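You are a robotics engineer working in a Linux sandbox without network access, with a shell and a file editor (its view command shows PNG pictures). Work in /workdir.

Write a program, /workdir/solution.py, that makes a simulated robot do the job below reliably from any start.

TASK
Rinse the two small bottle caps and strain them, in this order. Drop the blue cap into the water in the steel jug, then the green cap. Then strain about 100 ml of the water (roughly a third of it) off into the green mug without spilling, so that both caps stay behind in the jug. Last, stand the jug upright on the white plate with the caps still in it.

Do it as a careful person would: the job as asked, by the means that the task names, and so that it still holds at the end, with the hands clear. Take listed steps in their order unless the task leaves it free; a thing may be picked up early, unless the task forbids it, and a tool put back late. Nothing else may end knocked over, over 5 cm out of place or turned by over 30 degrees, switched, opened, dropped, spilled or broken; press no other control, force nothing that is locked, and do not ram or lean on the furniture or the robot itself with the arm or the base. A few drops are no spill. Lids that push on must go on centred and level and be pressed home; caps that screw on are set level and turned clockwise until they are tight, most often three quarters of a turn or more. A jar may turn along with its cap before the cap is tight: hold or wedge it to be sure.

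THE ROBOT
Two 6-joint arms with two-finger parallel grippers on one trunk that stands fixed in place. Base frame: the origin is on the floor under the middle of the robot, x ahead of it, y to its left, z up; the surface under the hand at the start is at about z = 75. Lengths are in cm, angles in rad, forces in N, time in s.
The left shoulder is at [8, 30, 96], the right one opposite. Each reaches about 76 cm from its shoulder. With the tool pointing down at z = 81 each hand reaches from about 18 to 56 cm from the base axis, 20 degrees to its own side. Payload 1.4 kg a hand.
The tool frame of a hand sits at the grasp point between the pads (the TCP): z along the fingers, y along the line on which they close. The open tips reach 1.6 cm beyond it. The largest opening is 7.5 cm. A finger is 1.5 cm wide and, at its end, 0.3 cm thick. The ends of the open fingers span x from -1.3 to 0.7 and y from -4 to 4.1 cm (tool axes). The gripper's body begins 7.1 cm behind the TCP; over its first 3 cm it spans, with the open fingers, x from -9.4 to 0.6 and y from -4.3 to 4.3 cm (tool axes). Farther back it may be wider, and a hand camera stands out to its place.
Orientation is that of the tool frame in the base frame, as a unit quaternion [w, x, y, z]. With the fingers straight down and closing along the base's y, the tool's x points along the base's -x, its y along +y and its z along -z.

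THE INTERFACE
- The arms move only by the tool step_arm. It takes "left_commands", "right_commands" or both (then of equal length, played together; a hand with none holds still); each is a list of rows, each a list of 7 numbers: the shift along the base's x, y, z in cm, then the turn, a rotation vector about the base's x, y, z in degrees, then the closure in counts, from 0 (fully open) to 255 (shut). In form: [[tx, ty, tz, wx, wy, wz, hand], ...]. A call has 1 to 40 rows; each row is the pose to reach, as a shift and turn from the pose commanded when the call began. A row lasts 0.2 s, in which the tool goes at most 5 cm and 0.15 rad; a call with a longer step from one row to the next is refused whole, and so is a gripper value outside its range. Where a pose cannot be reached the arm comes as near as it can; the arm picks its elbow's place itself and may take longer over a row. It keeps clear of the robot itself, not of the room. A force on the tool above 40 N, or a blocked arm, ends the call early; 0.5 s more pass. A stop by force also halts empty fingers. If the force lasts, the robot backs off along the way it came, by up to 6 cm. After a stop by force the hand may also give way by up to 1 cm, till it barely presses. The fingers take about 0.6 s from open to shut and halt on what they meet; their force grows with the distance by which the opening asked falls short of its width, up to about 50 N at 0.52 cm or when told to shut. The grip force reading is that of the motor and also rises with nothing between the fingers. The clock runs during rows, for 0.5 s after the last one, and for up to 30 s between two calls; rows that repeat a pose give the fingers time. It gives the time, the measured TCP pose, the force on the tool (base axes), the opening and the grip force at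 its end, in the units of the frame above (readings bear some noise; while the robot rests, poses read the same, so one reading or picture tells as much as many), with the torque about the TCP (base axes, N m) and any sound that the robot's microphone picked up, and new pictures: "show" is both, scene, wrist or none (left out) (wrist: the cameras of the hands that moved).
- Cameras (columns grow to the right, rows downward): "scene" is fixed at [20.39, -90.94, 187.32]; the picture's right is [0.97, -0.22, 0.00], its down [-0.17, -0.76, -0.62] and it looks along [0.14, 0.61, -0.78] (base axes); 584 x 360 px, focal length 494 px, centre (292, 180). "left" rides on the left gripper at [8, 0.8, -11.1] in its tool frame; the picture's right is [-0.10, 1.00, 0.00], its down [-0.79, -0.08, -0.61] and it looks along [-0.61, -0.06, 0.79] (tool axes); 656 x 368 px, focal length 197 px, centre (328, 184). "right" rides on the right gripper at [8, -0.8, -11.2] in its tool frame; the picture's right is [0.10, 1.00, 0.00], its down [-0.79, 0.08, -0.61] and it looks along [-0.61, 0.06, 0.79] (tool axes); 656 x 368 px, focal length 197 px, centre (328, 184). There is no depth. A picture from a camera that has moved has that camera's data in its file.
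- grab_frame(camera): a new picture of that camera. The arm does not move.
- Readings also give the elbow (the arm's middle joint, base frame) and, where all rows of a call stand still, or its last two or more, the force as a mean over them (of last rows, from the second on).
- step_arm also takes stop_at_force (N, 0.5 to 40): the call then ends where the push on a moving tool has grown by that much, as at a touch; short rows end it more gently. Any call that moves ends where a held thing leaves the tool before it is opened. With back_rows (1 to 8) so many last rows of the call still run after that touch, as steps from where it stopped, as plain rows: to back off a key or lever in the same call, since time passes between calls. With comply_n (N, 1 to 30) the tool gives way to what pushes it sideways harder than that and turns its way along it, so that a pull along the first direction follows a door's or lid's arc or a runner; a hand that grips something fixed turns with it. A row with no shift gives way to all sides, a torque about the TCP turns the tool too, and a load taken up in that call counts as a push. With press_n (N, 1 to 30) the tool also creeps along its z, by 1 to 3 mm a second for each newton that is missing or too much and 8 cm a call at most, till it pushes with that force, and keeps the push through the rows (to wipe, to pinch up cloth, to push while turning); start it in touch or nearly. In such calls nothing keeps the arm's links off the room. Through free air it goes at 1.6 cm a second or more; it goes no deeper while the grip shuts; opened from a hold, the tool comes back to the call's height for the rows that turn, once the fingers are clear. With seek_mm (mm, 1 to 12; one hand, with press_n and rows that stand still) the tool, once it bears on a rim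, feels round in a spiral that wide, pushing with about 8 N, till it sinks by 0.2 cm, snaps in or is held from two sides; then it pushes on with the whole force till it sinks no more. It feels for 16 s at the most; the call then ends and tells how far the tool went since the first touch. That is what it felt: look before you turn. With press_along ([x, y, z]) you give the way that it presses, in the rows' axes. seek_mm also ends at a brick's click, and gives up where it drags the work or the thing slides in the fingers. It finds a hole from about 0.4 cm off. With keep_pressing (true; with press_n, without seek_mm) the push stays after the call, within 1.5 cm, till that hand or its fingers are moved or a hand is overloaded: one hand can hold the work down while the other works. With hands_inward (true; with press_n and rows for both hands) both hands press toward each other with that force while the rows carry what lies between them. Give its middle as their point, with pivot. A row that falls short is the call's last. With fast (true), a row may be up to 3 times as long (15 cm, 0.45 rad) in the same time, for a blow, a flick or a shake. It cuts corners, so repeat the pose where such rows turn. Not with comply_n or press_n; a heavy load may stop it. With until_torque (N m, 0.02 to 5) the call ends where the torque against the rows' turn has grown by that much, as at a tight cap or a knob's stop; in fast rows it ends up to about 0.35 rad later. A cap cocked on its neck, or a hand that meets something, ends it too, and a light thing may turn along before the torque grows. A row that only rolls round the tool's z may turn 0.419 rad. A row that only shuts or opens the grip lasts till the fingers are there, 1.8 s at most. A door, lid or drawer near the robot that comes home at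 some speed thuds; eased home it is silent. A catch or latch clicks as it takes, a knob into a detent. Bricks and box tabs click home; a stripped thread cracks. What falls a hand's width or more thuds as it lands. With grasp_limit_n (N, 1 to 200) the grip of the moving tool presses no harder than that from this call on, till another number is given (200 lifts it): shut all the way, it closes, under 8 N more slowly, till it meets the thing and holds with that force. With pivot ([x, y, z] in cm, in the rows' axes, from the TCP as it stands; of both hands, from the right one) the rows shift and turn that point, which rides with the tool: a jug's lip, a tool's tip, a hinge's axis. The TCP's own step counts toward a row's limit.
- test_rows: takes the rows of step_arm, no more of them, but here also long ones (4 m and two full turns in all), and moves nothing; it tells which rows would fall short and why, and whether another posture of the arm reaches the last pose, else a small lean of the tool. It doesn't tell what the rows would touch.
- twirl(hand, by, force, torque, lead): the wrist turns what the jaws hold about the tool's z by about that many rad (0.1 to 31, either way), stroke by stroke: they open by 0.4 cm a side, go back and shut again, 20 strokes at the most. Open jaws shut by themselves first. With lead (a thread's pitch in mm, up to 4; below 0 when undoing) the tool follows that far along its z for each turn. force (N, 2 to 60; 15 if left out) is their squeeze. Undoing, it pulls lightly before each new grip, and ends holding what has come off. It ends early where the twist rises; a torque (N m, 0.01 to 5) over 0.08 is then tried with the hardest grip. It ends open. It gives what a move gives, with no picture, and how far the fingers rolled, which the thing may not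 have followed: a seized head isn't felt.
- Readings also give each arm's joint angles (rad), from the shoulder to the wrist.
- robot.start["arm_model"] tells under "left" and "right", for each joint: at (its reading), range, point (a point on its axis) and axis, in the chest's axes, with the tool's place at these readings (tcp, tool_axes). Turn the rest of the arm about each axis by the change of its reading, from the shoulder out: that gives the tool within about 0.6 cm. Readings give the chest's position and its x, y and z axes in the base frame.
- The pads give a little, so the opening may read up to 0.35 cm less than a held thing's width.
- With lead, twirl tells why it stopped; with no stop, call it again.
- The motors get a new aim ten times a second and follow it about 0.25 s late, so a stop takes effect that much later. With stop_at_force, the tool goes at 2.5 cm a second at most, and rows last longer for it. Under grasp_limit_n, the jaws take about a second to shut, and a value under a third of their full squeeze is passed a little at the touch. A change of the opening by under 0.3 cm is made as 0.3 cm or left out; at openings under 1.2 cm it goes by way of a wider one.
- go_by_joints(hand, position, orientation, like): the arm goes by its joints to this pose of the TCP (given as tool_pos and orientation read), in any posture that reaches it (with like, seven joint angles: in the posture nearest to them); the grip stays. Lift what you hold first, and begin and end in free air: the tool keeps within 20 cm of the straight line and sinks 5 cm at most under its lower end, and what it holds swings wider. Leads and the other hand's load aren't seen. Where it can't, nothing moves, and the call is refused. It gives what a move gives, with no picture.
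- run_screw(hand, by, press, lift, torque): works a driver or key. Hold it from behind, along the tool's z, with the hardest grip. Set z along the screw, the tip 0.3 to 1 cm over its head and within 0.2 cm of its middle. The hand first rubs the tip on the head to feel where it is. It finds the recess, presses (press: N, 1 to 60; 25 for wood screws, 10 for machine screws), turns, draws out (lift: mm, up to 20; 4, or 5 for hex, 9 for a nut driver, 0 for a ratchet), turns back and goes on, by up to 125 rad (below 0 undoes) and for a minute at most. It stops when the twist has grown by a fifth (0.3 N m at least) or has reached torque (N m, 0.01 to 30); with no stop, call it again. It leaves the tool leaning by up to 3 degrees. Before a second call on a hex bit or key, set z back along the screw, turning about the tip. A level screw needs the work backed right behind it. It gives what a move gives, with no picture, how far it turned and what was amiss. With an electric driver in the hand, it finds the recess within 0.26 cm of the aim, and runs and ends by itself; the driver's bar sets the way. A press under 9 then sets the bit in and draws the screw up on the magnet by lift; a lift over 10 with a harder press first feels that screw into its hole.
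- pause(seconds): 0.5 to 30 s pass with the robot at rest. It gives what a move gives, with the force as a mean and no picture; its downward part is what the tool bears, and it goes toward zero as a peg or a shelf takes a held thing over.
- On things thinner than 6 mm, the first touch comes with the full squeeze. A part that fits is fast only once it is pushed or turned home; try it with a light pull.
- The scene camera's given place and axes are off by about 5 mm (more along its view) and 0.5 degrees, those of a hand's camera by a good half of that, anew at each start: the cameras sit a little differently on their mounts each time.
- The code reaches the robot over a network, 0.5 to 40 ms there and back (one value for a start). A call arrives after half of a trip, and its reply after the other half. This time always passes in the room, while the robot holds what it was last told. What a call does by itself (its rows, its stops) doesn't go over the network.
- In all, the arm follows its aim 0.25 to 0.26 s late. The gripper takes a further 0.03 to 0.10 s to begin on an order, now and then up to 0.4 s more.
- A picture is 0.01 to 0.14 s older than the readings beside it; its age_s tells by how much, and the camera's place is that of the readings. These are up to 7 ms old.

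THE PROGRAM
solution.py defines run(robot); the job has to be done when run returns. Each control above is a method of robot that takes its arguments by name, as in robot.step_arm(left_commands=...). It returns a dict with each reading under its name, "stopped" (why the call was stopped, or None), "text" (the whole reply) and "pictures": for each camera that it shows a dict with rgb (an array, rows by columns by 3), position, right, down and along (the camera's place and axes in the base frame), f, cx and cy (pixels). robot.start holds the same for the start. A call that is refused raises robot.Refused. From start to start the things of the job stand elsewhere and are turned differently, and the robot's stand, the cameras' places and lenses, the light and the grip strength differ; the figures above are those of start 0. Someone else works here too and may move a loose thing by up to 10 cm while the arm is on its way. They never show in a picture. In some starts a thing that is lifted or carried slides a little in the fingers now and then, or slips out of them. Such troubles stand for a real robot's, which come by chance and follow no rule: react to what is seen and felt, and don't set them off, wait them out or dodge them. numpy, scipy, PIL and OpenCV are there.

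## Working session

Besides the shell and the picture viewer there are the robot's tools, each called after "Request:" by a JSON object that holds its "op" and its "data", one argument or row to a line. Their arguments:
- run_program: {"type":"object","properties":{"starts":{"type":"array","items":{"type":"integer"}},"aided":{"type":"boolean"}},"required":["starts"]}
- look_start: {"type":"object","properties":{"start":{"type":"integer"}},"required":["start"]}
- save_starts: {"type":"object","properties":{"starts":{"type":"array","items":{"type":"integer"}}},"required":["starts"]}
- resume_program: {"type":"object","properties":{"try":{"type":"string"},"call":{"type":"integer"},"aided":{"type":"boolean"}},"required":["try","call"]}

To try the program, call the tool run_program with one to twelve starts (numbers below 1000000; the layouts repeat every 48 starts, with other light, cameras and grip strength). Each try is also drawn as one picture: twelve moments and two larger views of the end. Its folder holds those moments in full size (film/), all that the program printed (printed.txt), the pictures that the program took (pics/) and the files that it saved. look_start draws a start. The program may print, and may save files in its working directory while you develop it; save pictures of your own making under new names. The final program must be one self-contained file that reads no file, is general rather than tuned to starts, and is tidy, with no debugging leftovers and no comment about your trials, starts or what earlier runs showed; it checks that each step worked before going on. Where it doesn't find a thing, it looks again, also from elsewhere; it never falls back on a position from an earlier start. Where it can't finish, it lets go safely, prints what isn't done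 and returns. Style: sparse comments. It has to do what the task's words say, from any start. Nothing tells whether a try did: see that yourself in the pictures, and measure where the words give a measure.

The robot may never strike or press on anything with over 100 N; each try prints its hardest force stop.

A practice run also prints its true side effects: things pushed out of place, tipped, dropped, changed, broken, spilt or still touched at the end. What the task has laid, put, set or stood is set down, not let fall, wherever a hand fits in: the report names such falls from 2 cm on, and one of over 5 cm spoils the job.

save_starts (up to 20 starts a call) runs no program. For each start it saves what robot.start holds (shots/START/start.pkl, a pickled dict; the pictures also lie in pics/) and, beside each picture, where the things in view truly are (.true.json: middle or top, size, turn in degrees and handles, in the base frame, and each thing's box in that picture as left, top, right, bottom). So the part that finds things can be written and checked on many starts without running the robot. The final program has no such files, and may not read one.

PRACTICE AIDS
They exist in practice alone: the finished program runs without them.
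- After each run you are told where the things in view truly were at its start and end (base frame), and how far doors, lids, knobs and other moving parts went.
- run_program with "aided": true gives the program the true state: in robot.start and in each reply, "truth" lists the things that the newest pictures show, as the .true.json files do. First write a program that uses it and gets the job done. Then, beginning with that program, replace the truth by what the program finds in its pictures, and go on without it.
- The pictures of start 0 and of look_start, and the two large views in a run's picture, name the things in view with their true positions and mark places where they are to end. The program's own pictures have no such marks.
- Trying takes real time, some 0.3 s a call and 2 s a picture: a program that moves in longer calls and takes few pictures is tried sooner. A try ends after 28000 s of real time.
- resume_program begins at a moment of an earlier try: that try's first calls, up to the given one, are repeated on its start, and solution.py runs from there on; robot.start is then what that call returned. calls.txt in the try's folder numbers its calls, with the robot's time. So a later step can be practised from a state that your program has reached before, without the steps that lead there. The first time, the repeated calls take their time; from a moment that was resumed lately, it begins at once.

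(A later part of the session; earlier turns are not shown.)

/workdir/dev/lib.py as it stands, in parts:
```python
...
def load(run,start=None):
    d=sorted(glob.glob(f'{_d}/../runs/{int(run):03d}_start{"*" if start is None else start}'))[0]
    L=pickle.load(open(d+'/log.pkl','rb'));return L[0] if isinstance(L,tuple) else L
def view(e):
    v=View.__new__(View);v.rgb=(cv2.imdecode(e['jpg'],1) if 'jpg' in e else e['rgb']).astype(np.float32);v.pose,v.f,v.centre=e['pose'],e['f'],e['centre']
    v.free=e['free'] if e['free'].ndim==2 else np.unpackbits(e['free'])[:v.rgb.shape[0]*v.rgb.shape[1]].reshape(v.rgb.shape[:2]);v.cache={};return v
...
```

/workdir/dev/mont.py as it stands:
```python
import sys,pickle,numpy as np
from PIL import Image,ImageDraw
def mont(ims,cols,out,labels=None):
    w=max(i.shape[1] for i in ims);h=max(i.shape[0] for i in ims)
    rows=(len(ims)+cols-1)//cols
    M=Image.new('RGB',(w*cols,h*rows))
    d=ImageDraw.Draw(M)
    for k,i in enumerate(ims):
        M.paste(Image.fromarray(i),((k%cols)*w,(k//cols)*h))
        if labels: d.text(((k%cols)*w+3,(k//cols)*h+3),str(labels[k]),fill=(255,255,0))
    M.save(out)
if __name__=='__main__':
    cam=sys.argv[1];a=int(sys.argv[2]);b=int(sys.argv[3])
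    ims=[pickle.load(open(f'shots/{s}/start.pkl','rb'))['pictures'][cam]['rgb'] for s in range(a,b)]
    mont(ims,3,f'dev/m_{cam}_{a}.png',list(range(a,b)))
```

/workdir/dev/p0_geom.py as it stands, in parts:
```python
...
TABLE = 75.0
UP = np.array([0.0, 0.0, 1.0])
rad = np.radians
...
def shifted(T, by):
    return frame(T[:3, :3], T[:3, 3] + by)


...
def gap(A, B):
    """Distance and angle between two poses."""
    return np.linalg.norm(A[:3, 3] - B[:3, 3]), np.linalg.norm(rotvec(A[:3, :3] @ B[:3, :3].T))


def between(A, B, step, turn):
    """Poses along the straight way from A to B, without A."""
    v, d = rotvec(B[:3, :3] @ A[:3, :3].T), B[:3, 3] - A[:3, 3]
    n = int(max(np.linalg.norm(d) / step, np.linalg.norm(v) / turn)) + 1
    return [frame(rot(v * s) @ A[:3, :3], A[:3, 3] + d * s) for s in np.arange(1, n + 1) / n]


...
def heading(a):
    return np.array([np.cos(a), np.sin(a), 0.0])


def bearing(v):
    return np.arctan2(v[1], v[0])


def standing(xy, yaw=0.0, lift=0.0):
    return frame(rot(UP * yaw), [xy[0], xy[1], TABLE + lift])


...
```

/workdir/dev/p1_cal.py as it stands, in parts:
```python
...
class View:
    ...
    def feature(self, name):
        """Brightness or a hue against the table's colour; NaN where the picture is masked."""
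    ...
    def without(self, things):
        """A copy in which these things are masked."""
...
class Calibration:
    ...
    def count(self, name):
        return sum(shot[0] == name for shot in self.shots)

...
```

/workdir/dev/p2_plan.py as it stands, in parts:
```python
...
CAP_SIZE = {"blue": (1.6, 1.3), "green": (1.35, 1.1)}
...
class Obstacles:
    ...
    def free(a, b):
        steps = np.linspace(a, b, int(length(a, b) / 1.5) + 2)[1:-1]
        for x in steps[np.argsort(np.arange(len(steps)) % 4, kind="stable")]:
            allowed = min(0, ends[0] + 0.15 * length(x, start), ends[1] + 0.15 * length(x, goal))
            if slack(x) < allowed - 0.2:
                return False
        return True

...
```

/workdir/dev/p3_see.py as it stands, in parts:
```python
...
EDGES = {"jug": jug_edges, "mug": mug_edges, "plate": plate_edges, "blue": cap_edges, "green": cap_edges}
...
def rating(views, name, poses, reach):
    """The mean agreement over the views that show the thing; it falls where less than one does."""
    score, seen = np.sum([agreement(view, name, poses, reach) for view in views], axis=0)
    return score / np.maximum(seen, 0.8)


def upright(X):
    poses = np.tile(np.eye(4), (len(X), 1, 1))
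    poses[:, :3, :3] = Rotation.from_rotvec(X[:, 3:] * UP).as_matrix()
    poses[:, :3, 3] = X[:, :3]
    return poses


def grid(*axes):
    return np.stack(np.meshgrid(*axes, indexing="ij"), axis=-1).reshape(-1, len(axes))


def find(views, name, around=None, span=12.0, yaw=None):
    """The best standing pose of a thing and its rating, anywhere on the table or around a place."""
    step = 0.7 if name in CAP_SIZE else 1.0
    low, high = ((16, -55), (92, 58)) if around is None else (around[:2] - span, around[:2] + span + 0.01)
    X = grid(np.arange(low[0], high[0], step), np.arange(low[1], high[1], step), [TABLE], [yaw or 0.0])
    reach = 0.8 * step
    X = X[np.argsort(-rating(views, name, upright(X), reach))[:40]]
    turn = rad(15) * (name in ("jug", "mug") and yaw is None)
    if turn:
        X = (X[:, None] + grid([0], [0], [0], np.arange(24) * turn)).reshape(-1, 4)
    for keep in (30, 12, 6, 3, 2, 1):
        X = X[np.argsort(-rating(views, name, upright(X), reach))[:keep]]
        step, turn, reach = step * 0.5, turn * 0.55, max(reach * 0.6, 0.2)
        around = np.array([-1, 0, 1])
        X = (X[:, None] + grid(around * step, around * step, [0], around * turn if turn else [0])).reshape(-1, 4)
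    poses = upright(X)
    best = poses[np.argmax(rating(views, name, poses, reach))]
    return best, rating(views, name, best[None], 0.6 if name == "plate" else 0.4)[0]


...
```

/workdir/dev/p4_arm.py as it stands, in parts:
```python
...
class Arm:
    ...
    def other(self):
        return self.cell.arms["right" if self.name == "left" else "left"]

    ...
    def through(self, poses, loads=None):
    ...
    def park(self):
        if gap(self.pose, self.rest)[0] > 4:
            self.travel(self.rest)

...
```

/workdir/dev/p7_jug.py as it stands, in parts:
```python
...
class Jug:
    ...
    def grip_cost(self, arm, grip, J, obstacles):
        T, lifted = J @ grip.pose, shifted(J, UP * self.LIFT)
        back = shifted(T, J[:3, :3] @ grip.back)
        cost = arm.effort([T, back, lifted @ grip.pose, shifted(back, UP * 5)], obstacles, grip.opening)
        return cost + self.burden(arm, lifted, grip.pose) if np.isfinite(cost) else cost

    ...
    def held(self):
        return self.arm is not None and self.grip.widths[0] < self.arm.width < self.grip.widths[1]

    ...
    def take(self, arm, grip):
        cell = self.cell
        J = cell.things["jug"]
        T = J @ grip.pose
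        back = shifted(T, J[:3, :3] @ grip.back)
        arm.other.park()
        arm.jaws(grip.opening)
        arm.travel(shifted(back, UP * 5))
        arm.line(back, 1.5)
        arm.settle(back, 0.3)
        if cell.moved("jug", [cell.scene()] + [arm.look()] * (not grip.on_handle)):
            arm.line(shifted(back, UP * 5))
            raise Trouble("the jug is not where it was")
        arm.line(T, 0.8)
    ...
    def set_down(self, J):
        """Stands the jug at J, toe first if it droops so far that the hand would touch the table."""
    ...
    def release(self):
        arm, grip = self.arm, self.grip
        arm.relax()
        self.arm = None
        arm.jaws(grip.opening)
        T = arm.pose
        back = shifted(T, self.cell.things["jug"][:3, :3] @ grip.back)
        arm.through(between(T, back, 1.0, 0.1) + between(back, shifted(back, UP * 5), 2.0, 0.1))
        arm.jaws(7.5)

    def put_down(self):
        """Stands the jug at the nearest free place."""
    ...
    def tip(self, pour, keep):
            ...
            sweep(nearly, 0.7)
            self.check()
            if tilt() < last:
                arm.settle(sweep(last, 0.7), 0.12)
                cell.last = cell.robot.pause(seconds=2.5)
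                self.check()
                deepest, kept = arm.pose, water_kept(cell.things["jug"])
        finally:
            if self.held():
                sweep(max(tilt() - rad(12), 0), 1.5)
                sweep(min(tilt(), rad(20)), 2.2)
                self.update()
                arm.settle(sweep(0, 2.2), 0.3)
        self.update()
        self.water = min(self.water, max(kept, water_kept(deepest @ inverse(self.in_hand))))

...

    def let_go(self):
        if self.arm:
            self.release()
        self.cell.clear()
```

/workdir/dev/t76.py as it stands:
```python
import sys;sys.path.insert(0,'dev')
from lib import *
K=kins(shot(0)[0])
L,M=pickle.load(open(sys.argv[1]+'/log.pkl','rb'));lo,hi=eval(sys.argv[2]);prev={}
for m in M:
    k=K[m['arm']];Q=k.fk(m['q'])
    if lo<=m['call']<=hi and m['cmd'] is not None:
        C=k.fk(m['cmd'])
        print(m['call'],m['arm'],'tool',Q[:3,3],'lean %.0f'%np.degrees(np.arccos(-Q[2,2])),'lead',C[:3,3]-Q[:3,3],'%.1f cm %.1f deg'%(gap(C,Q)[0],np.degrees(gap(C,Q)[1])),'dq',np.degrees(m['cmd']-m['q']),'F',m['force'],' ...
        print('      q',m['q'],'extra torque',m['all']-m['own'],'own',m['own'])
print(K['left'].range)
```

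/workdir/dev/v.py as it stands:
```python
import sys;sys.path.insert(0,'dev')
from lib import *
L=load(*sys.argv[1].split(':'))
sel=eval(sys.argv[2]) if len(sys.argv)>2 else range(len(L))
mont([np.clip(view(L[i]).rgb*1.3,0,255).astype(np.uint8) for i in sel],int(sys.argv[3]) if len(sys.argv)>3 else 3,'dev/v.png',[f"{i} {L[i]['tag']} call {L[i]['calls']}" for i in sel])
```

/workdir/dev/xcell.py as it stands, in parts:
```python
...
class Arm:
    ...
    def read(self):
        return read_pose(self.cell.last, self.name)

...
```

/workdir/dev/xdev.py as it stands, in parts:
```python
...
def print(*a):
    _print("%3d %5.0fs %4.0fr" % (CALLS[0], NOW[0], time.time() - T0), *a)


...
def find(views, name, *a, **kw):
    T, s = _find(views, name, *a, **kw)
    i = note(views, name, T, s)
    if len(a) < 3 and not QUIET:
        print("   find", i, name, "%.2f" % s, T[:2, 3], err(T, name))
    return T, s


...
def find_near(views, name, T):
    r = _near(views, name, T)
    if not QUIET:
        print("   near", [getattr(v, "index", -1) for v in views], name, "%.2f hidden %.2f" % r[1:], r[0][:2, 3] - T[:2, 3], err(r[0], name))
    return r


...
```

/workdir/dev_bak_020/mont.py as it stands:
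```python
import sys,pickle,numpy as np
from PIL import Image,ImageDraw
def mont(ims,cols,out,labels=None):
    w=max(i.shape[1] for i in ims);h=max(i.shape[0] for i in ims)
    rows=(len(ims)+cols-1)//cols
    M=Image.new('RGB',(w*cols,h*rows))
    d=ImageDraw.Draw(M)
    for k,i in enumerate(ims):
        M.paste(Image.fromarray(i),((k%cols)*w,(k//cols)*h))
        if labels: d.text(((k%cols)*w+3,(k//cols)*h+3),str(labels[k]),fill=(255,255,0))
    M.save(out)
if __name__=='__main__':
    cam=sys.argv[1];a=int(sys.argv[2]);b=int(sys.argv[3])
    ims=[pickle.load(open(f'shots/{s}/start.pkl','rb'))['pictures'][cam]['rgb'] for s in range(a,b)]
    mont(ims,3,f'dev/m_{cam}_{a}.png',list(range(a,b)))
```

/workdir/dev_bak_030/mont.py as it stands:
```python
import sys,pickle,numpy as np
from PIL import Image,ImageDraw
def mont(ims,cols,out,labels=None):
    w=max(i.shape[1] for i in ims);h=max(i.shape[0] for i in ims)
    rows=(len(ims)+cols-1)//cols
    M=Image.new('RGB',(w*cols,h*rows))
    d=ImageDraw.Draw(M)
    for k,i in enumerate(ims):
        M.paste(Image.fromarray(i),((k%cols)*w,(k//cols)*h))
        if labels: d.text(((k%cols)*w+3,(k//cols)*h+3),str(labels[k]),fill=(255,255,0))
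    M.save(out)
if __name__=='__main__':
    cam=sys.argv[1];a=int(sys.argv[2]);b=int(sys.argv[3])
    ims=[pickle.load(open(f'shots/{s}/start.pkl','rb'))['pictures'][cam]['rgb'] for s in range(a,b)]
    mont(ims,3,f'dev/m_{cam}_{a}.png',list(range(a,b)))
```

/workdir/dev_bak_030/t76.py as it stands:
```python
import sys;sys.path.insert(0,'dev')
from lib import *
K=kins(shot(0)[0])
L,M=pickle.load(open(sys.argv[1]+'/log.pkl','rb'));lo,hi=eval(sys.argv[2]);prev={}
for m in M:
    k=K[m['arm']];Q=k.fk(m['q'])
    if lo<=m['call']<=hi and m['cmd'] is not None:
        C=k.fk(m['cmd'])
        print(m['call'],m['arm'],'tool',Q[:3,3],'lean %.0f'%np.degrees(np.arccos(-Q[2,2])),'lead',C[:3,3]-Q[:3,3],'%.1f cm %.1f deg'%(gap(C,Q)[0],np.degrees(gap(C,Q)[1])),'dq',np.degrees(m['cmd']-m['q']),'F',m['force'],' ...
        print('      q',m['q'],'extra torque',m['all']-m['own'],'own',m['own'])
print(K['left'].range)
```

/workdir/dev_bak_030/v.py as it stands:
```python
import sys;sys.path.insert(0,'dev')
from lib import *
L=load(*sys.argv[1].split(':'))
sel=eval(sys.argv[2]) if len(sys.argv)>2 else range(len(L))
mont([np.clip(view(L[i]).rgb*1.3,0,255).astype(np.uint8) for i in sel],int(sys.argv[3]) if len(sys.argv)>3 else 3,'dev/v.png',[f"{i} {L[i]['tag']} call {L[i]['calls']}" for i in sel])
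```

```bash
cd /workdir; cat > dev/t85.py <<'E'
import sys;sys.path.insert(0,'dev')
from lib import *
L=load(26,0);ims=[]
for i in (74,85):
    e=L[i];v=view(e);v=v.without({'mug':e['things']['mug']})
    t=e['truth']['jug'];T=standing(np.array(t['centre'])-heading(rad(t['yaw']))*1.85+[0,0.6,0],rad(t['yaw']))
    print(i,'believed',e['things']['jug'][:2,3],'true',T[:2,3],find_near([v],'jug',T)[1:], find([v],'jug',e['things']['jug'][:3,3]))
    around=e['things']['jug'][:3,3];X=grid(np.arange(around[0]-12,around[0]+12.01),np.arange(around[1]-12,around[1]+12.01),[TABLE],[0.0])
    r=rating([v],'jug',upright(X),0.8);o=np.argsort(-r);d=np.linalg.norm(X[o,:2]-T[:2,3],axis=1);print('rank',np.where(d<1.1)[0],r[o][d<1.1],r[o][:41:8])
    f=v.feature('light');ims+= [np.clip(v.rgb*v.free[...,None],0,255).astype(np.uint8)]
mont(ims,2,'dev/v.png',['74','85'])
E
python3 dev/t85.py; sed -n '/^class View/,/^class TableMap/p' dev/p1_cal.py
```

```text
74 believed [ 44. -24.] true [ 43.92 -24.2 ] (np.float64(0.6507334748252495), 0) (array([[  0.7 ,   0.71,   0.  ,  42.09],
       [ -0.71,   0.7 ,   0.  , -29.56],
       [  0.  ,   0.  ,   1.  ,  75.  ],
       [  0.  ,   0.  ,   0.  ,   1.  ]]), np.float64(0.5110812932252884))
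rank [ 44  72  81 255] [0.24 0.21 0.2  0.08] [0.51 0.39 0.32 0.28 0.26 0.25]
85 believed [ 44.08 -24.27] true [ 43.92 -24.2 ] (np.float64(0.7133662799994152), 0) (array([[ -0.47,  -0.88,   0.  ,  43.92],
       [  0.88,  -0.47,   0.  , -24.14],
       [  0.  ,   0.  ,   1.  ,  75.  ],
       [  0.  ,   0.  ,   0.  ,   1.  ]]), np.float64(0.7168456514676412))
rank [  5  32  70 181] [0.44 0.28 0.21 0.12] [0.54 0.41 0.32 0.3  0.28 0.27]
class View:
    """A picture with the pose of its camera."""

    def __init__(self, picture):
        axes = np.array([picture["right"], picture["down"], picture["along"]]).T
        self.pose = frame(Rotation.from_matrix(axes).as_matrix(), picture["position"])
        self.rgb = np.asarray(picture["rgb"], np.float32)
        self.f, self.centre = picture["f"], np.array([picture["cx"], picture["cy"]]) - 0.5
        self.free = np.ones(self.rgb.shape[:2], np.uint8)
        self.cache = {}

    @property
    def eye(self):
        return self.pose[:3, 3]

    def pixels(self, points):
        q = (np.asarray(points) - self.eye) @ self.pose[:3, :3]
        return np.where(q[..., 2:] > 0.5, q[..., :2] / np.maximum(q[..., 2:], 0.5) * self.f + self.centre, -1e4)

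    def rays(self, pixels):
        """Directions in the camera's own axes."""
        u = (np.asarray(pixels) - self.centre) / self.f
        return np.concatenate([u, np.ones(u.shape[:-1] + (1,))], axis=-1)

    def on_plane(self, pixels, z):
        return hit_plane(self.pose, self.rays(pixels), z)

    def sample(self, image, points):
        """The image's values at a 2-d array of world points; 0 outside the picture."""
        u = self.pixels(points).astype(np.float32)
        return cv2.remap(image, u[..., 0], u[..., 1], cv2.INTER_LINEAR)

    def feature(self, name):
        """Brightness or a hue against the table's colour; NaN where the picture is masked."""
        if not self.cache:
            table = np.dstack([*np.mgrid[28:80:1.0, -45:45:1.0], np.full((52, 90), TABLE)])
            colours = self.sample(self.rgb, table)[self.sample(self.free.astype(np.float32), table) > 0.99]
            if len(colours) < 50:
                colours = self.rgb.reshape(-1, 3)
            white = np.median(colours[colours[:, 2] >= np.median(colours[:, 2])], axis=0)
            r, g, b = cv2.split(np.log(blur(self.rgb, 0.6) / white + 0.05))
            hues = {"blue": (b - np.maximum(r, g)) / 0.5, "green": (g - np.maximum(r, b)) / 0.3,
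                    "pink": np.minimum(r - g, r + 2 * b - 3 * g) / 0.3}
            self.cache = {k: np.clip(1.3 * a - 0.3, 0, 1) for k, a in hues.items()}
            self.cache["light"] = (r + g + b) / 3
            for a in self.cache.values():
                a[self.free == 0] = a[:2] = a[-2:] = a[:, :2] = a[:, -2:] = np.nan
        return self.cache[name]

    def probe(self, name, points):
        u = self.pixels(points).astype(np.float32)
        return cv2.remap(self.feature(name), u[..., 0], u[..., 1], cv2.INTER_LINEAR, borderMode=cv2.BORDER_REPLICATE)

    def outline(self, points, grow=0):
        """Mask of the convex hull of world points."""
        mask = np.zeros(self.rgb.shape[:2], np.uint8)
        u = self.pixels(points)
        u = u[u[:, 0] > -1e4]
        if len(u) > 2:
            hull = cv2.convexHull(np.round(np.clip(u, -5000, 5000)).astype(np.int32))
            cv2.fillConvexPoly(mask, hull, 1)
            if grow:
                cv2.polylines(mask, [hull], True, 1, 2 * grow)
        return mask

    def hide(self, balls):
        for centre, radius in zip(balls[:, :3], balls[:, 3] + 0.7):
            ray = centre - self.eye
            if np.linalg.norm(ray) > radius and unit(ray) @ self.pose[:3, 2] > 0.3:
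                across = unit(np.cross(ray, self.pose[:3, 1]))
                disc = ring(radius, 0, 12) @ [across, np.cross(unit(ray), across), UP]
                self.free &= 1 - self.outline(centre + disc)

    def without(self, things):
        """A copy in which these things are masked."""
        view = copy.copy(self)
        view.free, view.cache = self.free.copy(), {}
        for name, T in things.items():
            for x, radius, height in COLUMNS[name]:
                column = np.vstack([ring(radius, 0, 16), ring(radius, height, 16)]) + [x, 0, 0]
                view.free &= 1 - self.outline(apply(T, column), 2)
        return view


def hit_plane(pose, rays, z):
    d = rays @ pose[:3, :3].T
    return pose[:3, 3] + d * ((z - pose[2, 3]) / np.minimum(d[..., 2:], -1e-3))


def nudged(pose, x, pivot):
    return shifted(turned(pose, x[3:], pivot), x[:3])


class TableMap:
```

```bash
cd /workdir; cat > dev/t86.py <<'E'
import sys;sys.path.insert(0,'dev')
from lib import *
import lib
def find2(views, name, around=None, span=12.0, yaw=None, step=1.0, first=40, reach0=0.8, keeps=(30, 12, 6, 3, 2, 1)):
    low, high = ((16, -55), (92, 58)) if around is None else (around[:2] - span, around[:2] + span + 0.01)
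    X = grid(np.arange(low[0], high[0], step), np.arange(low[1], high[1], step), [TABLE], [yaw or 0.0])
    reach = reach0
    X = X[np.argsort(-rating(views, name, upright(X), reach))[:first]]
    turn = rad(15) * (name in ("jug", "mug") and yaw is None)
    if turn:
        X = (X[:, None] + grid([0], [0], [0], np.arange(24) * turn)).reshape(-1, 4)
    for keep in keeps:
        X = X[np.argsort(-rating(views, name, upright(X), reach))[:keep]]
        step, turn, reach = step * 0.5, turn * 0.55, max(reach * 0.6, 0.2)
        around = np.array([-1, 0, 1])
        X = (X[:, None] + grid(around * step, around * step, [0], around * turn if turn else [0])).reshape(-1, 4)
    poses = upright(X)
    best = poses[np.argmax(rating(views, name, poses, reach))]
    return best, rating(views, name, best[None], 0.6 if name == "plate" else 0.4)[0]
part=int(sys.argv[1]);variants=eval(sys.argv[2]);dice=np.random.default_rng(1)
res={k:[] for k in range(len(variants))};tm={k:0 for k in res};n=0
for d in sorted(glob.glob('runs/02[016]_*')+glob.glob('runs/03[1-9]_*'))[part::2]:
    try: L=pickle.load(open(d+'/log.pkl','rb'))[0]
    except Exception: continue
    for i,e in enumerate(L):
        ns=[x for x in e['notes'] if x[0]=='jug']
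        if not ns or 'jug' not in e['truth'] or 'plate' not in e['things'] or 'mug' not in e['things'] or e['truth']['jug']['tilt']>0 or e['truth']['jug']['centre'][2]>81.2: continue
        if e['tag']=='scene' and i%3: continue
        t=e['truth']['jug'];off=e['things']['mug'][:2,3]-(np.array(e['truth']['mug']['centre'])-heading(rad(e['truth']['mug']['yaw']))*1.85)[:2]
        if np.linalg.norm(off)>2.5: continue
        T=standing((np.array(t['centre'])-heading(rad(t['yaw']))*1.85)[:2]+off,rad(t['yaw']))
        v=view(e).without({'mug':e['things']['mug']});Tn,sn,h=find_near([v],'jug',T)
        if h>0.05 or sn<0.5: continue
        for rep in range(2):
          ar=T[:3,3]+dice.uniform(-7,7,3)
          for k,kw in enumerate(variants):
            t0=time.time();P,s=find2([v],'jug',ar,**kw);tm[k]+=time.time()-t0
            dd,a=gap(P,Tn);res[k].append((e['tag']=='scene',dd>0.8,a>rad(15),s,sn))
for k in res:
    r=np.array(res[k],float)
    for sc in (0,1):
        x=r[r[:,0]==sc];print(variants[k],'scene' if sc else 'hand',len(x),'wrong place',int(x[:,1].sum()),'wrong yaw',int((x[:,2]*(1-x[:,1])).sum()),'accepted wrong',int(((x[:,1]+x[:,2]>0)&(x[:,3]>0.5)).sum()),'%.3fs'%(tm[k]/len(r)))
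E
V="[{},dict(first=150),dict(step=0.6,reach0=0.8,first=100),dict(step=0.6,reach0=0.6,first=100),dict(step=0.7,reach0=0.56,first=100,keeps=(60,20,8,3,2,1))]"
(python3 dev/t86.py 0 "$V" > /tmp/a.txt & python3 dev/t86.py 1 "$V" > /tmp/b.txt; wait); cat /tmp/a.txt /tmp/b.txt
```

```text
{} hand 188 wrong place 0 wrong yaw 4 accepted wrong 4 0.023s
{} scene 38 wrong place 0 wrong yaw 0 accepted wrong 0 0.023s
{'first': 150} hand 188 wrong place 0 wrong yaw 4 accepted wrong 4 0.048s
{'first': 150} scene 38 wrong place 0 wrong yaw 0 accepted wrong 0 0.048s
{'step': 0.6, 'reach0': 0.8, 'first': 100} hand 188 wrong place 4 wrong yaw 5 accepted wrong 8 0.043s
{'step': 0.6, 'reach0': 0.8, 'first': 100} scene 38 wrong place 0 wrong yaw 0 accepted wrong 0 0.043s
{'step': 0.6, 'reach0': 0.6, 'first': 100} hand 188 wrong place 0 wrong yaw 1 accepted wrong 1 0.042s
{'step': 0.6, 'reach0': 0.6, 'first': 100} scene 38 wrong place 0 wrong yaw 0 accepted wrong 0 0.042s
{'step': 0.7, 'reach0': 0.56, 'first': 100, 'keeps': (60, 20, 8, 3, 2, 1)} hand 188 wrong place 0 wrong yaw 0 accepted wrong 0 0.047s
{'step': 0.7, 'reach0': 0.56, 'first': 100, 'keeps': (60, 20, 8, 3, 2, 1)} scene 38 wrong place 0 wrong yaw 0 accepted wrong 0 0.047s
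{} hand 170 wrong place 2 wrong yaw 3 accepted wrong 5 0.024s
{} scene 56 wrong place 0 wrong yaw 0 accepted wrong 0 0.024s
{'first': 150} hand 170 wrong place 2 wrong yaw 3 accepted wrong 5 0.047s
{'first': 150} scene 56 wrong place 0 wrong yaw 0 accepted wrong 0 0.047s
{'step': 0.6, 'reach0': 0.8, 'first': 100} hand 170 wrong place 2 wrong yaw 2 accepted wrong 4 0.042s
{'step': 0.6, 'reach0': 0.8, 'first': 100} scene 56 wrong place 0 wrong yaw 0 accepted wrong 0 0.042s
{'step': 0.6, 'reach0': 0.6, 'first': 100} hand 170 wrong place 2 wrong yaw 1 accepted wrong 3 0.041s
{'step': 0.6, 'reach0': 0.6, 'first': 100} scene 56 wrong place 0 wrong yaw 0 accepted wrong 0 0.041s
{'step': 0.7, 'reach0': 0.56, 'first': 100, 'keeps': (60, 20, 8, 3, 2, 1)} hand 170 wrong place 2 wrong yaw 0 accepted wrong 2 0.045s
{'step': 0.7, 'reach0': 0.56, 'first': 100, 'keeps': (60, 20, 8, 3, 2, 1)} scene 56 wrong place 0 wrong yaw 0 accepted wrong 0 0.045s
```

```bash
cd /workdir; sed -i 's/            dd,a=gap(P,Tn);/            dd,a=gap(P,Tn)\n            if k==len(variants)-1 and (dd>0.8 or a>rad(15)): print(d,i,"%.1f %.0f s %.2f near %.2f"%(dd,np.degrees(a),s,sn))\n            /' dev/t86.py; sed -i 's/range(2):/range(4):/' dev/t86.py
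V="[dict(step=0.7,reach0=0.56,first=100,keeps=(60,20,8,3,2,1)),dict(step=0.5,reach0=0.4,first=150,keeps=(100,30,10,3,1)),dict(step=0.7,reach0=0.56,first=200,keeps=(150,40,12,4,2,1))]"
(python3 dev/t86.py 0 "$V" > /tmp/a.txt & python3 dev/t86.py 1 "$V" > /tmp/b.txt; wait); cat /tmp/a.txt /tmp/b.txt
```

```text
runs/026_start0 27 0.2 164 s 0.67 near 0.66
runs/026_start0 27 0.2 164 s 0.66 near 0.66
{'step': 0.7, 'reach0': 0.56, 'first': 100, 'keeps': (60, 20, 8, 3, 2, 1)} hand 376 wrong place 0 wrong yaw 3 accepted wrong 3 0.045s
{'step': 0.7, 'reach0': 0.56, 'first': 100, 'keeps': (60, 20, 8, 3, 2, 1)} scene 76 wrong place 0 wrong yaw 0 accepted wrong 0 0.045s
{'step': 0.5, 'reach0': 0.4, 'first': 150, 'keeps': (100, 30, 10, 3, 1)} hand 376 wrong place 0 wrong yaw 0 accepted wrong 0 0.076s
{'step': 0.5, 'reach0': 0.4, 'first': 150, 'keeps': (100, 30, 10, 3, 1)} scene 76 wrong place 0 wrong yaw 0 accepted wrong 0 0.076s
{'step': 0.7, 'reach0': 0.56, 'first': 200, 'keeps': (150, 40, 12, 4, 2, 1)} hand 376 wrong place 0 wrong yaw 2 accepted wrong 2 0.096s
{'step': 0.7, 'reach0': 0.56, 'first': 200, 'keeps': (150, 40, 12, 4, 2, 1)} scene 76 wrong place 0 wrong yaw 0 accepted wrong 0 0.096s
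runs/021_start13 98 1.1 1 s 0.63 near 0.50
runs/021_start13 98 1.1 0 s 0.64 near 0.50
runs/021_start13 98 1.1 1 s 0.65 near 0.50
runs/021_start13 98 1.1 1 s 0.64 near 0.50
{'step': 0.7, 'reach0': 0.56, 'first': 100, 'keeps': (60, 20, 8, 3, 2, 1)} hand 340 wrong place 4 wrong yaw 0 accepted wrong 4 0.044s
{'step': 0.7, 'reach0': 0.56, 'first': 100, 'keeps': (60, 20, 8, 3, 2, 1)} scene 112 wrong place 0 wrong yaw 0 accepted wrong 0 0.044s
{'step': 0.5, 'reach0': 0.4, 'first': 150, 'keeps': (100, 30, 10, 3, 1)} hand 340 wrong place 4 wrong yaw 1 accepted wrong 5 0.073s
{'step': 0.5, 'reach0': 0.4, 'first': 150, 'keeps': (100, 30, 10, 3, 1)} scene 112 wrong place 0 wrong yaw 0 accepted wrong 0 0.073s
{'step': 0.7, 'reach0': 0.56, 'first': 200, 'keeps': (150, 40, 12, 4, 2, 1)} hand 340 wrong place 4 wrong yaw 0 accepted wrong 4 0.093s
{'step': 0.7, 'reach0': 0.56, 'first': 200, 'keeps': (150, 40, 12, 4, 2, 1)} scene 112 wrong place 0 wrong yaw 0 accepted wrong 0 0.093s
```

```bash
cd /workdir; python3 - <<'E'
def sub(path, old, new):
    s=open(path).read(); assert s.count(old)==1,(path,old,s.count(old)); open(path,'w').write(s.replace(old,new))
p='dev/p3_see.py'
sub(p,'''    step = 0.7 if name in CAP_SIZE else 1.0
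''','''    step = 0.5 if name == "jug" else 0.7 if name in CAP_SIZE else 1.0
''')
sub(p,"reach))[:40]]","reach))[:150]]")
sub(p,"for keep in (30, 12, 6, 3, 2, 1):","for keep in (100, 30, 10, 3, 2, 1):")
E
grep -n "find \[27\]" -B4 -A2 runs/026_start0/printed.txt | cut -c1-150; python3 dev/v.py 026:0 "[27,26]" 2; python3 - <<'E'
import sys;sys.path.insert(0,'/workdir/dev')
from lib import *
L=load(26,0);v=view(L[0]);t=time.time();print(find([v],'jug')[1],time.time()-t)
E
```

```text
Traceback (most recent call last):
  File "<stdin>", line 3, in <module>
  File "/workdir/dev/p3_see.py", line 99, in find
    X = X[np.argsort(-rating(views, name, upright(X), reach))[:150]]
                      ~~~~~~^^^^^^^^^^^^^^^^^^^^^^^^^^^^^^^^
  File "/workdir/dev/p3_see.py", line 78, in rating
    score, seen = np.sum([agreement(view, name, poses, reach) for view in views], axis=0)
                          ~~~~~~~~~^^^^^^^^^^^^^^^^^^^^^^^^^^
  File "/workdir/dev/p3_see.py", line 62, in agreement
    inner, outer = (view.probe(feature, (points + side * out * reach) @ R + p) for side in (-1, 1))
    ^^^^^^^^^^^^
  File "/workdir/dev/p3_see.py", line 62, in <genexpr>
    inner, outer = (view.probe(feature, (points + side * out * reach) @ R + p) for side in (-1, 1))
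                    ~~~~~~~~~~^^^^^^^^^^^^^^^^^^^^^^^^^^^^^^^^^^^^^^^^^^^^^^^^
  File "/workdir/dev/p1_cal.py", line 56, in probe
    return cv2.remap(self.feature(name), u[..., 0], u[..., 1], cv2.INTER_LINEAR, borderMode=cv2.BORDER_REPLICATE)
           ~~~~~~~~~^^^^^^^^^^^^^^^^^^^^^^^^^^^^^^^^^^^^^^^^^^^^^^^^^^^^^^^^^^^^^^^^^^^^^^^^^^^^^^^^^^^^^^^^^^^^^
cv2.error: OpenCV(4.12.0) /io/opencv/modules/imgproc/src/imgwarp.cpp:1713: error: (-215:Assertion failed) dst.cols < SHRT_MAX && dst.rows < SHRT_MAX && src.cols < SHRT_MAX && src.rows < SHRT_MAX in function 'remap'
```

```bash
cd /workdir; sed -i 's/step = 0.5 if name == "jug"/step = 0.55 if name == "jug"/' dev/p3_see.py; python3 - <<'E'
import sys;sys.path.insert(0,'/workdir/dev')
from lib import *
for r,s in ((26,0),(26,7),(26,12),(26,23),(26,26),(26,1),(26,17),(26,33)):
    L=load(r,s);v=view(L[0]);out=[]
    for n in EDGES:
        t=time.time();T,sc=find([v],n);tr=L[0]['truth'][n];out.append('%s %.2f d%.1f %.1fs'%(n,sc,np.linalg.norm((T[:3,3]+heading(rad(tr['yaw']))*1.85*(n in('jug','mug'))-tr['centre'])[:2]),time.time()-t))
    print(s,*out)
E
grep -n " \[27\]" -B4 -A2 runs/026_start0/printed.txt | cut -c1-150; python3 dev/v.py 026:0 "[27,26]" 2
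```

```text
0 jug 0.84 d0.5 0.5s mug 0.53 d0.3 0.1s plate 0.93 d0.6 0.1s blue 0.78 d0.6 0.1s green 0.51 d25.1 0.1s
7 jug 0.84 d1.6 0.4s mug 0.56 d2.1 0.1s plate 0.85 d1.2 0.1s blue 0.79 d1.5 0.1s green 0.77 d1.8 0.1s
12 jug 0.87 d0.4 0.4s mug 0.50 d1.0 0.1s plate 0.87 d0.4 0.1s blue 0.47 d0.5 0.1s green 0.51 d23.2 0.1s
23 jug 0.89 d0.5 0.4s mug 0.62 d0.2 0.1s plate 0.85 d0.5 0.1s blue 0.54 d0.7 0.1s green 0.58 d0.6 0.1s
26 jug 0.86 d0.9 0.4s mug 0.54 d1.2 0.1s plate 0.90 d0.9 0.1s blue 0.84 d0.7 0.1s green 0.83 d0.9 0.1s
1 jug 0.84 d0.8 0.4s mug 0.51 d1.5 0.1s plate 0.86 d0.6 0.1s blue 0.49 d0.5 0.1s green 0.79 d1.2 0.1s
17 jug 0.85 d0.9 0.5s mug 0.54 d1.0 0.1s plate 0.96 d1.2 0.1s blue 0.86 d0.9 0.1s green 0.90 d0.7 0.1s
33 jug 0.89 d0.8 0.4s mug 0.54 d1.2 0.1s plate 0.84 d0.9 0.1s blue 0.53 d1.0 0.1s green 0.51 d19.3 0.1s
24- 54   148s  240r    find [24] blue 0.90 [32.02 -9.29] [0.02 0.51 0.  ]
25- 56   151s  247r    find [25] blue 0.90 [32.03 -9.28] [0.03 0.52 0.  ]
26- 58   156s  253r    shut right 3.07 12.7
27- 59   158s  257r >> Cap blue drop
28: 62   160s  264r    near [27] jug 0.67 hidden 0.00 [-0.16  0.11] [-0.11  0.66  0.42]
29- 67   167s  275r >> Cap blue in_jug
30- 67   167s  275r >> Cell  study jug
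```

```bash
cd /workdir; python3 - <<'E'
def sub(path, old, new):
    s=open(path).read(); assert s.count(old)==1,(path,old,s.count(old)); open(path,'w').write(s.replace(old,new))
p='dev/p7_jug.py'
sub(p,'''        T = arm.pose
        back = shifted(T, self.cell.things["jug"][:3, :3] @ grip.back)
        arm.through(between(T, back, 1.0, 0.1) + between(back, shifted(back, UP * 5), 2.0, 0.1))
''','''        back = self.cell.things["jug"] @ shifted(grip.pose, grip.back)
        arm.through(between(arm.pose, back, 1.0, 0.1) + between(back, shifted(back, UP * 5), 2.0, 0.1))
''')
sub(p,'''        back = shifted(T, J[:3, :3] @ grip.back)
        cost =''','''        back = J @ shifted(grip.pose, grip.back)
        cost =''')
sub(p,'''        T = J @ grip.pose
        back = shifted(T, J[:3, :3] @ grip.back)
        arm.other.park()''','''        T, back = J @ grip.pose, J @ shifted(grip.pose, grip.back)
        arm.other.park()''')
sub(p,'''    def let_go(self):
        if self.arm:
            self.release()
''','''    def let_go(self):
        if self.held():
            J = self.cell.things["jug"]
            self.set_down(standing(J[:3, 3], bearing(J[:3, 0])))
        elif self.arm:
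            self.release()
''')
sub(p,'''        if self.held():
            self.put_down()
        self.let_go()''','''        if self.held():
            self.put_down()
        self.let_go()''')
E
sed -n '/dumped s2/,$p' runs/026_start1/printed.txt | cut -c1-170 | grep -v "   ear\|>> Cell\|find \|steps\|near \[" | head -90; cat dev/t57.py
```

```text
 95   219s  348r == dumped s2 at call 95
 95   219s  348r >> Jug  strain
100   231s  372r plan pour_options right handle lean 55 at 0 None 1.3s
100   231s  372r >> Jug  take right
110   250s  405r    shut right 1.2 56.4
113   255s  432r    foot 41 nan
114   260s  461r    off right [1.17 0.78 1.83] 5.1 deg load 0.00
115   262s  468r    relax right lead [-1.26 -0.79 -2.04] went [0.02 0.   0.08] [-0.9, -0.1, 3.0] true [40.3, -5.6, 80.5] yaw -101.0 tilt 0 (call 115)
118   267s  479r trouble: the jug slid as it was lifted
119   274s  490r >> Jug  strain
124   285s  515r plan pour_options right handle lean 55 at 0 None 1.3s
124   285s  515r >> Jug  take right
132   303s  553r    shut right 1.22 56.4
137   309s  595r    foot 47 nan
138   314s  620r    off right [0.9  0.86 2.2 ] 4.8 deg load 0.00
139   317s  629r    relax right lead [-1.79 -1.34 -3.31] went [0.09 0.05 0.28] [-3.2, -1.7, 4.8] true [41.1, -5.0, 80.5] yaw -99.0 tilt 0 (call 139)
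141   321s  639r    off right [-0.17 -0.13 -0.59] 1.4 deg load 0.00
142   322s  642r trouble: the jug slid as it was lifted
143   329s  652r >> Jug  strain
148   340s  679r plan pour_options left rim lean 20 at -94 (array([40., -4.]), -120) 1.5s
149   349s  694r >> Jug  take left
154   359s  714r    moved? [51, 52] jug False near 0.85 hidden 0.00 [0. 0.] [-0.39 -0.44  0.21]
156   362s  723r    shut left 0.53 55.9
157   365s  736r    off left [ 0.01  0.08 -0.8 ] 0.6 deg load 0.48
158   366s  741r >> Jug  carry
159   366s  742r    hang 53 seen None droop 0.0 tilt 0.9 true 7 [-0.93 -0.16 -0.61]
160   368s  750r    off left [-0.08 -0.13  0.75] 0.8 deg load 0.48
161   368s  752r    hang 54 seen None droop 0.0 tilt 0.8 true 8 [-0.78  0.01 -0.59]
165   371s  765r    hang 55 seen None droop 0.0 tilt 0.4 true 8 [-0.78  0.02 -0.62]
166   371s  766r >> Jug  set_down
168   377s  792r    relax left lead [ 0.05  0.13 -0.02] went [0. 0. 0.] [-3.4, 2.8, 1.6] true [39.3, -5.8, 81.0] yaw -124.0 tilt 7 (call 168)
171   383s  810r    after set_down true [39.5, -5.8, 80.5] yaw -125.0 tilt 0 (call 171) | believed [39.07 -5.6  80.5 ] yaw -120 tilt 0.0 None
175   397s  843r plan pour_options right handle lean 55 at 0 None 1.2s
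175   397s  843r >> Jug  take right
183   415s  889r    shut right 1.21 56.5
186   419s  912r    foot 61 -0.8
186   419s  912r >> Jug  carry
187   419s  914r    hang 62 seen 0.1 droop 0.0 tilt 0.8 true 1 [-0.47 -0.42 -0.05]
188   424s  956r    off right [1.23 0.83 1.55] 5.4 deg load 0.48
189   424s  958r    foot 63 nan
189   424s  958r    hang 63 seen nan droop 0.0 tilt 4.9 true 17 [0.26 0.44 3.86]
190   428s  978r    off right [-0.29  0.55 -0.29] 3.4 deg load 0.48
191   428s  980r    foot 64 nan
191   428s  980r    hang 64 seen nan droop 0.0 tilt 3.2 true 4 [-0.58 -0.67  3.12]
192   431s  993r    off right [ 0.07 -0.15 -0.23] 1.9 deg load 0.48
193   431s  994r    foot 65 nan
193   431s  994r    hang 65 seen nan droop 0.0 tilt 1.2 true 2 [-0.68 -0.58  3.09]
197   434s 1008r    foot 66 nan
197   434s 1008r    hang 66 seen nan droop 0.0 tilt 0.8 true 2 [-0.68 -0.44  3.08]
198   434s 1010r    foot 67 nan
198   434s 1010r    hang 67 seen nan droop 0.0 tilt 0.8 true 2 [-0.68 -0.44  3.08]
198   434s 1010r trouble: the jug has slid in the fingers
198   434s 1010r >> Jug  put_down
199   434s 1011r    foot 68 nan
199   434s 1011r    hang 68 seen nan droop 0.0 tilt 0.8 true 2 [-0.68 -0.44  3.08]
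199   434s 1011r >> Jug  carry
200   434s 1014r    foot 69 nan
200   434s 1014r    hang 69 seen nan droop 0.0 tilt 0.8 true 2 [-0.68 -0.44  3.08]
202   438s 1030r    foot 70 nan
202   438s 1030r    hang 70 seen nan droop 0.0 tilt 0.8 true 5 [-0.56 -0.08  3.3 ]
204   442s 1047r    foot 71 nan
204   442s 1047r    hang 71 seen nan droop 0.0 tilt 0.9 true 4 [-0.68 -0.08  3.3 ]
207   443s 1055r    foot 72 nan
207   443s 1055r    hang 72 seen nan droop 0.0 tilt 0.7 true 4 [-0.61 -0.1   3.27]
207   443s 1055r >> Jug  set_down
208   449s 1081r    off right [1.65 1.13 2.59] 9.5 deg load 0.00
209   452s 1096r    relax right lead [-3.07 -1.33 -3.92] went [0.09 0.17 0.31] [1.8, -3.9, 0.8] true [33.2, -20.0, 80.5] yaw -118.0 tilt 0 (call 209)
211   456s 1109r    off right [-0.03 -0.21 -0.52] 1.7 deg load 0.00
212   458s 1114r    after set_down true [33.2, -20.0, 80.5] yaw -118.0 tilt 0 (call 212) | believed [ 31.07 -21.6   80.5 ] yaw -120 tilt 0.0 None
213   465s 1131r >> Jug  strain
218   476s 1163r plan pour_options right handle lean 55 at 0 None 1.3s
218   476s 1163r >> Jug  take right
226   494s 1207r    shut right 1.2 56.4
228   497s 1223r    foot 78 -0.6
228   497s 1223r >> Jug  carry
229   497s 1225r    hang 79 seen -0.0 droop 0.0 tilt 0.6 true 1 [-0.46 -0.26 -0.02]
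231   501s 1241r    hang 80 seen 0.3 droop 0.0 tilt 0.4 true 1 [-0.51 -0.25 -0.01]
233   504s 1257r    hang 81 seen 0.4 droop 0.0 tilt 0.4 true 1 [-0.59 -0.36 -0.06]
234   504s 1259r    hang 82 seen 0.4 droop 0.0 tilt 0.4 true 1 [-0.59 -0.36 -0.06]
235   504s 1260r    hang 83 seen 0.4 droop 0.0 tilt 0.4 true 1 [-0.59 -0.36 -0.06]
236   504s 1262r    moved? [83, 84] mug False near 0.63 hidden 0.00 [0. 0.] [-0.6  -0.19  0.  ]
236   504s 1262r >> Jug  tip
236   504s 1262r tip az 50 skew 0 rise 0.0 water 338 keep 243
238   508s 1294r    hang 85 seen 0.6 droop 0.0 tilt 31.8 true 32 [-0.68 -0.24 -0.05]
240   510s 1314r    hang 86 seen 0.6 droop 0.0 tilt 38.2 true 38 [-0.62 -0.23 -0.01]
241   510s 1317r    moved? [86, 87] mug False near 0.59 hidden 0.00 [0. 0.] [-0.6  -0.19  0.  ]
243   516s 1377r    hang 88 seen 0.2 droop 0.0 tilt 52.8 true 53 [-0.62 -0.29  0.06]
247   521s 1444r    hang 89 seen 0.2 droop 0.0 tilt 56.3 true 56 [-0.53 -0.26 -0.02]
250   527s 1486r    hang 90 seen 0.7 droop 0.0 tilt 20.6 true 20 [-0.61 -0.24  0.01]
253   530s 1506r    hang 91 seen 0.4 droop 0.0 tilt 0.3 true 0 [-0.61 -0.34 -0.05]
import sys;sys.path.insert(0,'dev')
from lib import *
run,st=map(int,sys.argv[1].split(':'));L=load(run,st);ims=[];lab=[]
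for i in eval(sys.argv[2]):
    e=L[i];v=view(e)
    n=[n for n in e['notes'] if n[0]=='droop'][0]
    v.pose=n[1];a=n[3] if n[3] is not None else n[2]
    foot=np.array([heading(b)*JUG_FOOT for b in np.linspace(-1,1,15)])
    im=np.clip(v.rgb*1.4,0,255).astype(np.uint8)[:300,178:478];im=cv2.resize(im,None,fx=1.6,fy=1.6,interpolation=cv2.INTER_CUBIC)
    for P,c in((apply(drooped(a),foot),(255,0,0)),(apply(drooped(a),jug_rim(40)[0]),(255,255,0))):
        for u in (v.pixels(P)-[178,0]+.5)*1.6-.5: cv2.circle(im,tuple(int(x) for x in u),1,c,-1)
    ims.append(im);lab.append('%d %.1f t%s'%(i,np.degrees(a),e['truth']['jug']['tilt']))
mont(ims,int(sys.argv[3]),'dev/v.png',lab)
```

```bash
cd /workdir; python3 dev/t57.py 26:1 "[41,47,61,63,64,78]" 3; python3 dev/t76.py runs/026_start1 110,115 | cut -c1-200;  python3 dev/t76.py runs/026_start1 183,192 | cut -c1-200; python3 - <<'E'
import sys;sys.path.insert(0,'/workdir/dev')
from lib import *
L=load(26,1)
for i in (40,41,47,61,62,63,64): print(i,L[i]['truth']['jug'],L[i]['widths'])
E
```

```text
110 right tool [38.36 -9.76 81.14] lean 57 lead [-0.08 -0.    0.01] 0.1 cm 0.5 deg dq [ 0.25 -0.31  0.03  0.45  0.6   0.04] F [2.0, -0.2, -0.7] load 0.00 w 1.2
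      q [ 0.29  0.39  2.36 -0.24  0.74 -0.83] extra torque [0. 0. 0. 0. 0. 0.] own [0.   6.75 3.67 0.76 0.26 0.  ]
111 right tool [38.56 -9.43 85.21] lean 58 lead [1.35 1.   2.63] 3.1 cm 6.1 deg dq [ 0.16 -2.01 -1.12 -2.73 -2.02  0.16] F [0.6, -0.1, -7.0] load 0.48 w 1.38
      q [ 0.29  0.28  2.31 -0.09  0.72 -0.81] extra torque [0.   1.77 1.44 0.59 0.59 0.  ] own [0.   6.48 4.29 0.77 0.26 0.  ]
112 right tool [38.78 -9.81 84.9 ] lean 57 lead [1.15 0.97 2.38] 2.8 cm 6.2 deg dq [ 0.15 -2.01 -0.39 -3.33 -2.13 -0.04] F [3.4, 0.6, -5.7] load 0.48 w 1.38
      q [ 0.29  0.28  2.31 -0.08  0.75 -0.83] extra torque [0.   1.78 1.44 0.6  0.57 0.  ] own [0.   6.48 4.29 0.77 0.26 0.  ]
114 right tool [39.57 -9.01 83.06] lean 61 lead [-1.65 -0.83 -2.54] 3.1 cm 6.4 deg dq [ 0.54  1.94  0.74  3.38  2.86 -0.27] F [-0.8, -1.9, 6.4] load 0.00 w 1.38
      q [ 0.28  0.38  2.35 -0.3   0.69 -0.81] extra torque [0. 0. 0. 0. 0. 0.] own [0.   6.77 3.83 0.83 0.25 0.  ]
115 right tool [39.59 -9.02 83.14] lean 62 lead [-0.41 -0.03 -0.58] 0.7 cm 1.5 deg dq [ 0.19  0.66 -0.05  0.88  0.18  0.  ] F [-0.9, -0.1, 3.0] load 0.00 w 1.38
      q [ 0.28  0.38  2.36 -0.31  0.69 -0.8 ] extra torque [0. 0. 0. 0. 0. 0.] own [0.   6.75 3.82 0.83 0.25 0.  ]
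[[-2.58  3.02]
 [-1.54  2.06]
 [ 0.03  3.05]
 [-1.54  1.54]
 [ 0.03  3.11]
 [-2.06  2.06]]
183 right tool [37.16 -8.49 81.29] lean 57 lead [-0.03  0.17  0.37] 0.4 cm 0.3 deg dq [ 0.2  -0.77 -0.06  0.5  -0.05  0.32] F [0.4, -0.4, -0.1] load 0.00 w 1.21
      q [ 0.46  0.32  2.6  -0.71  1.16 -0.31] extra torque [0. 0. 0. 0. 0. 0.] own [ 0.    5.75  3.25  1.05  0.11 -0.  ]
184 right tool [37.03 -8.66 84.87] lean 57 lead [2.11 1.58 3.89] 4.7 cm 8.9 deg dq [ 0.17 -2.2  -1.53 -5.13 -1.41  0.1 ] F [-2.0, -0.4, -7.8] load 0.48 w 1.21
      q [ 0.45  0.15  2.57 -0.5   1.14 -0.31] extra torque [ 0.    1.89  1.7   0.98  0.24 -0.  ] own [ 0.    5.28  4.08  1.04  0.11 -0.  ]
185 right tool [37.22 -8.76 84.83] lean 56 lead [2.38 1.52 3.43] 4.4 cm 8.8 deg dq [ 0.16 -0.96 -1.65 -6.06 -0.85 -0.26] F [-2.8, -0.9, -3.4] load 0.48 w 1.21
      q [ 0.45  0.15  2.57 -0.5   1.16 -0.31] extra torque [0.   1.9  1.71 0.98 0.23 0.  ] own [ 0.    5.29  4.07  1.05  0.11 -0.  ]
188 right tool [ 34.93 -23.03  86.39] lean 61 lead [ 0.32 -0.06  0.73] 0.8 cm 1.9 deg dq [-0.28 -1.22 -0.05 -0.33 -0.59 -0.33] F [2.0, 1.3, 0.5] load 0.48 w 1.48
      q [-0.14 -0.1   2.73 -0.21  0.69 -0.81] extra torque [0.   1.33 1.45 0.65 0.57 0.01] own [0.   3.42 4.19 0.83 0.25 0.  ]
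190 right tool [ 30.1  -33.11  84.46] lean 59 lead [ 0.41 -0.74  0.09] 0.9 cm 1.8 deg dq [-0.51 -0.24 -0.42 -0.96  0.71  0.09] F [-0.7, 1.7, -0.2] load 0.48 w 1.48
      q [-0.64  0.03  2.58  0.47  0.55 -1.48] extra torque [ 0.    0.91  0.88  0.05  0.83 -0.  ] own [ 0.    3.91  3.66  0.22  0.37 -0.  ]
192 right tool [ 34.78 -44.15  84.53] lean 55 lead [ 0.12 -0.79  0.22] 0.8 cm 1.6 deg dq [-0.69 -0.29 -0.49 -0.39  0.38 -0.4 ] F [-1.6, 4.0, -0.2] load 0.48 w 1.48
      q [-0.81  0.37  2.12  0.75  0.61 -1.73] extra torque [ 0.    1.3   0.85 -0.08  0.79  0.  ] own [0.   6.81 3.93 0.06 0.36 0.  ]
[[-2.58  3.02]
 [-1.54  2.06]
 [ 0.03  3.05]
 [-1.54  1.54]
 [ 0.03  3.11]
 [-2.06  2.06]]
40 {'name': 'steel milk jug', 'centre': [39.2, -6.4, 80.5], 'size': [12.5, 8.6, 11.0], 'yaw': -102.0, 'tilt': 0, 'foot_top_z': [75.0, 86.0], 'handles': [[37.9, -12.3, 82.0]]} {'left': 7.5, 'right': 5.47}
41 {'name': 'steel milk jug', 'centre': [39.2, -6.9, 81.6], 'size': [12.5, 8.6, 11.0], 'yaw': -101.0, 'tilt': 10, 'foot_top_z': [75.0, 88.2], 'handles': [[38.1, -12.6, 84.1]]} {'left': 7.5, 'right': 1.38}
47 {'name': 'steel milk jug', 'centre': [40.1, -6.2, 81.4], 'size': [12.5, 8.6, 11.0], 'yaw': -99.0, 'tilt': 10, 'foot_top_z': [74.7, 88.0], 'handles': [[39.3, -11.9, 83.9]]} {'left': 7.5, 'right': 1.43}
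61 {'name': 'steel milk jug', 'centre': [39.4, -6.0, 83.9], 'size': [12.5, 8.6, 11.0], 'yaw': -126.0, 'tilt': 1, 'foot_top_z': [78.4, 89.5], 'handles': [[35.8, -10.9, 85.5]]} {'left': 7.5, 'right': 1.21}
62 {'name': 'steel milk jug', 'centre': [39.4, -6.0, 83.9], 'size': [12.5, 8.6, 11.0], 'yaw': -126.0, 'tilt': 1, 'foot_top_z': [78.4, 89.5], 'handles': [[35.8, -10.9, 85.5]]} {'left': 7.5, 'right': 1.21}
63 {'name': 'steel milk jug', 'centre': [36.2, -20.7, 81.9], 'size': [12.5, 8.6, 11.0], 'yaw': -126.0, 'tilt': 17, 'foot_top_z': [74.7, 89.2], 'handles': [[33.1, -25.1, 85.1]]} {'left': 7.5, 'right': 1.48}
64 {'name': 'steel milk jug', 'centre': [32.3, -29.5, 80.7], 'size': [12.5, 8.6, 11.0], 'yaw': -130.0, 'tilt': 4, 'foot_top_z': [74.9, 86.6], 'handles': [[28.5, -34.2, 82.2]]} {'left': 7.5, 'right': 1.48}
```

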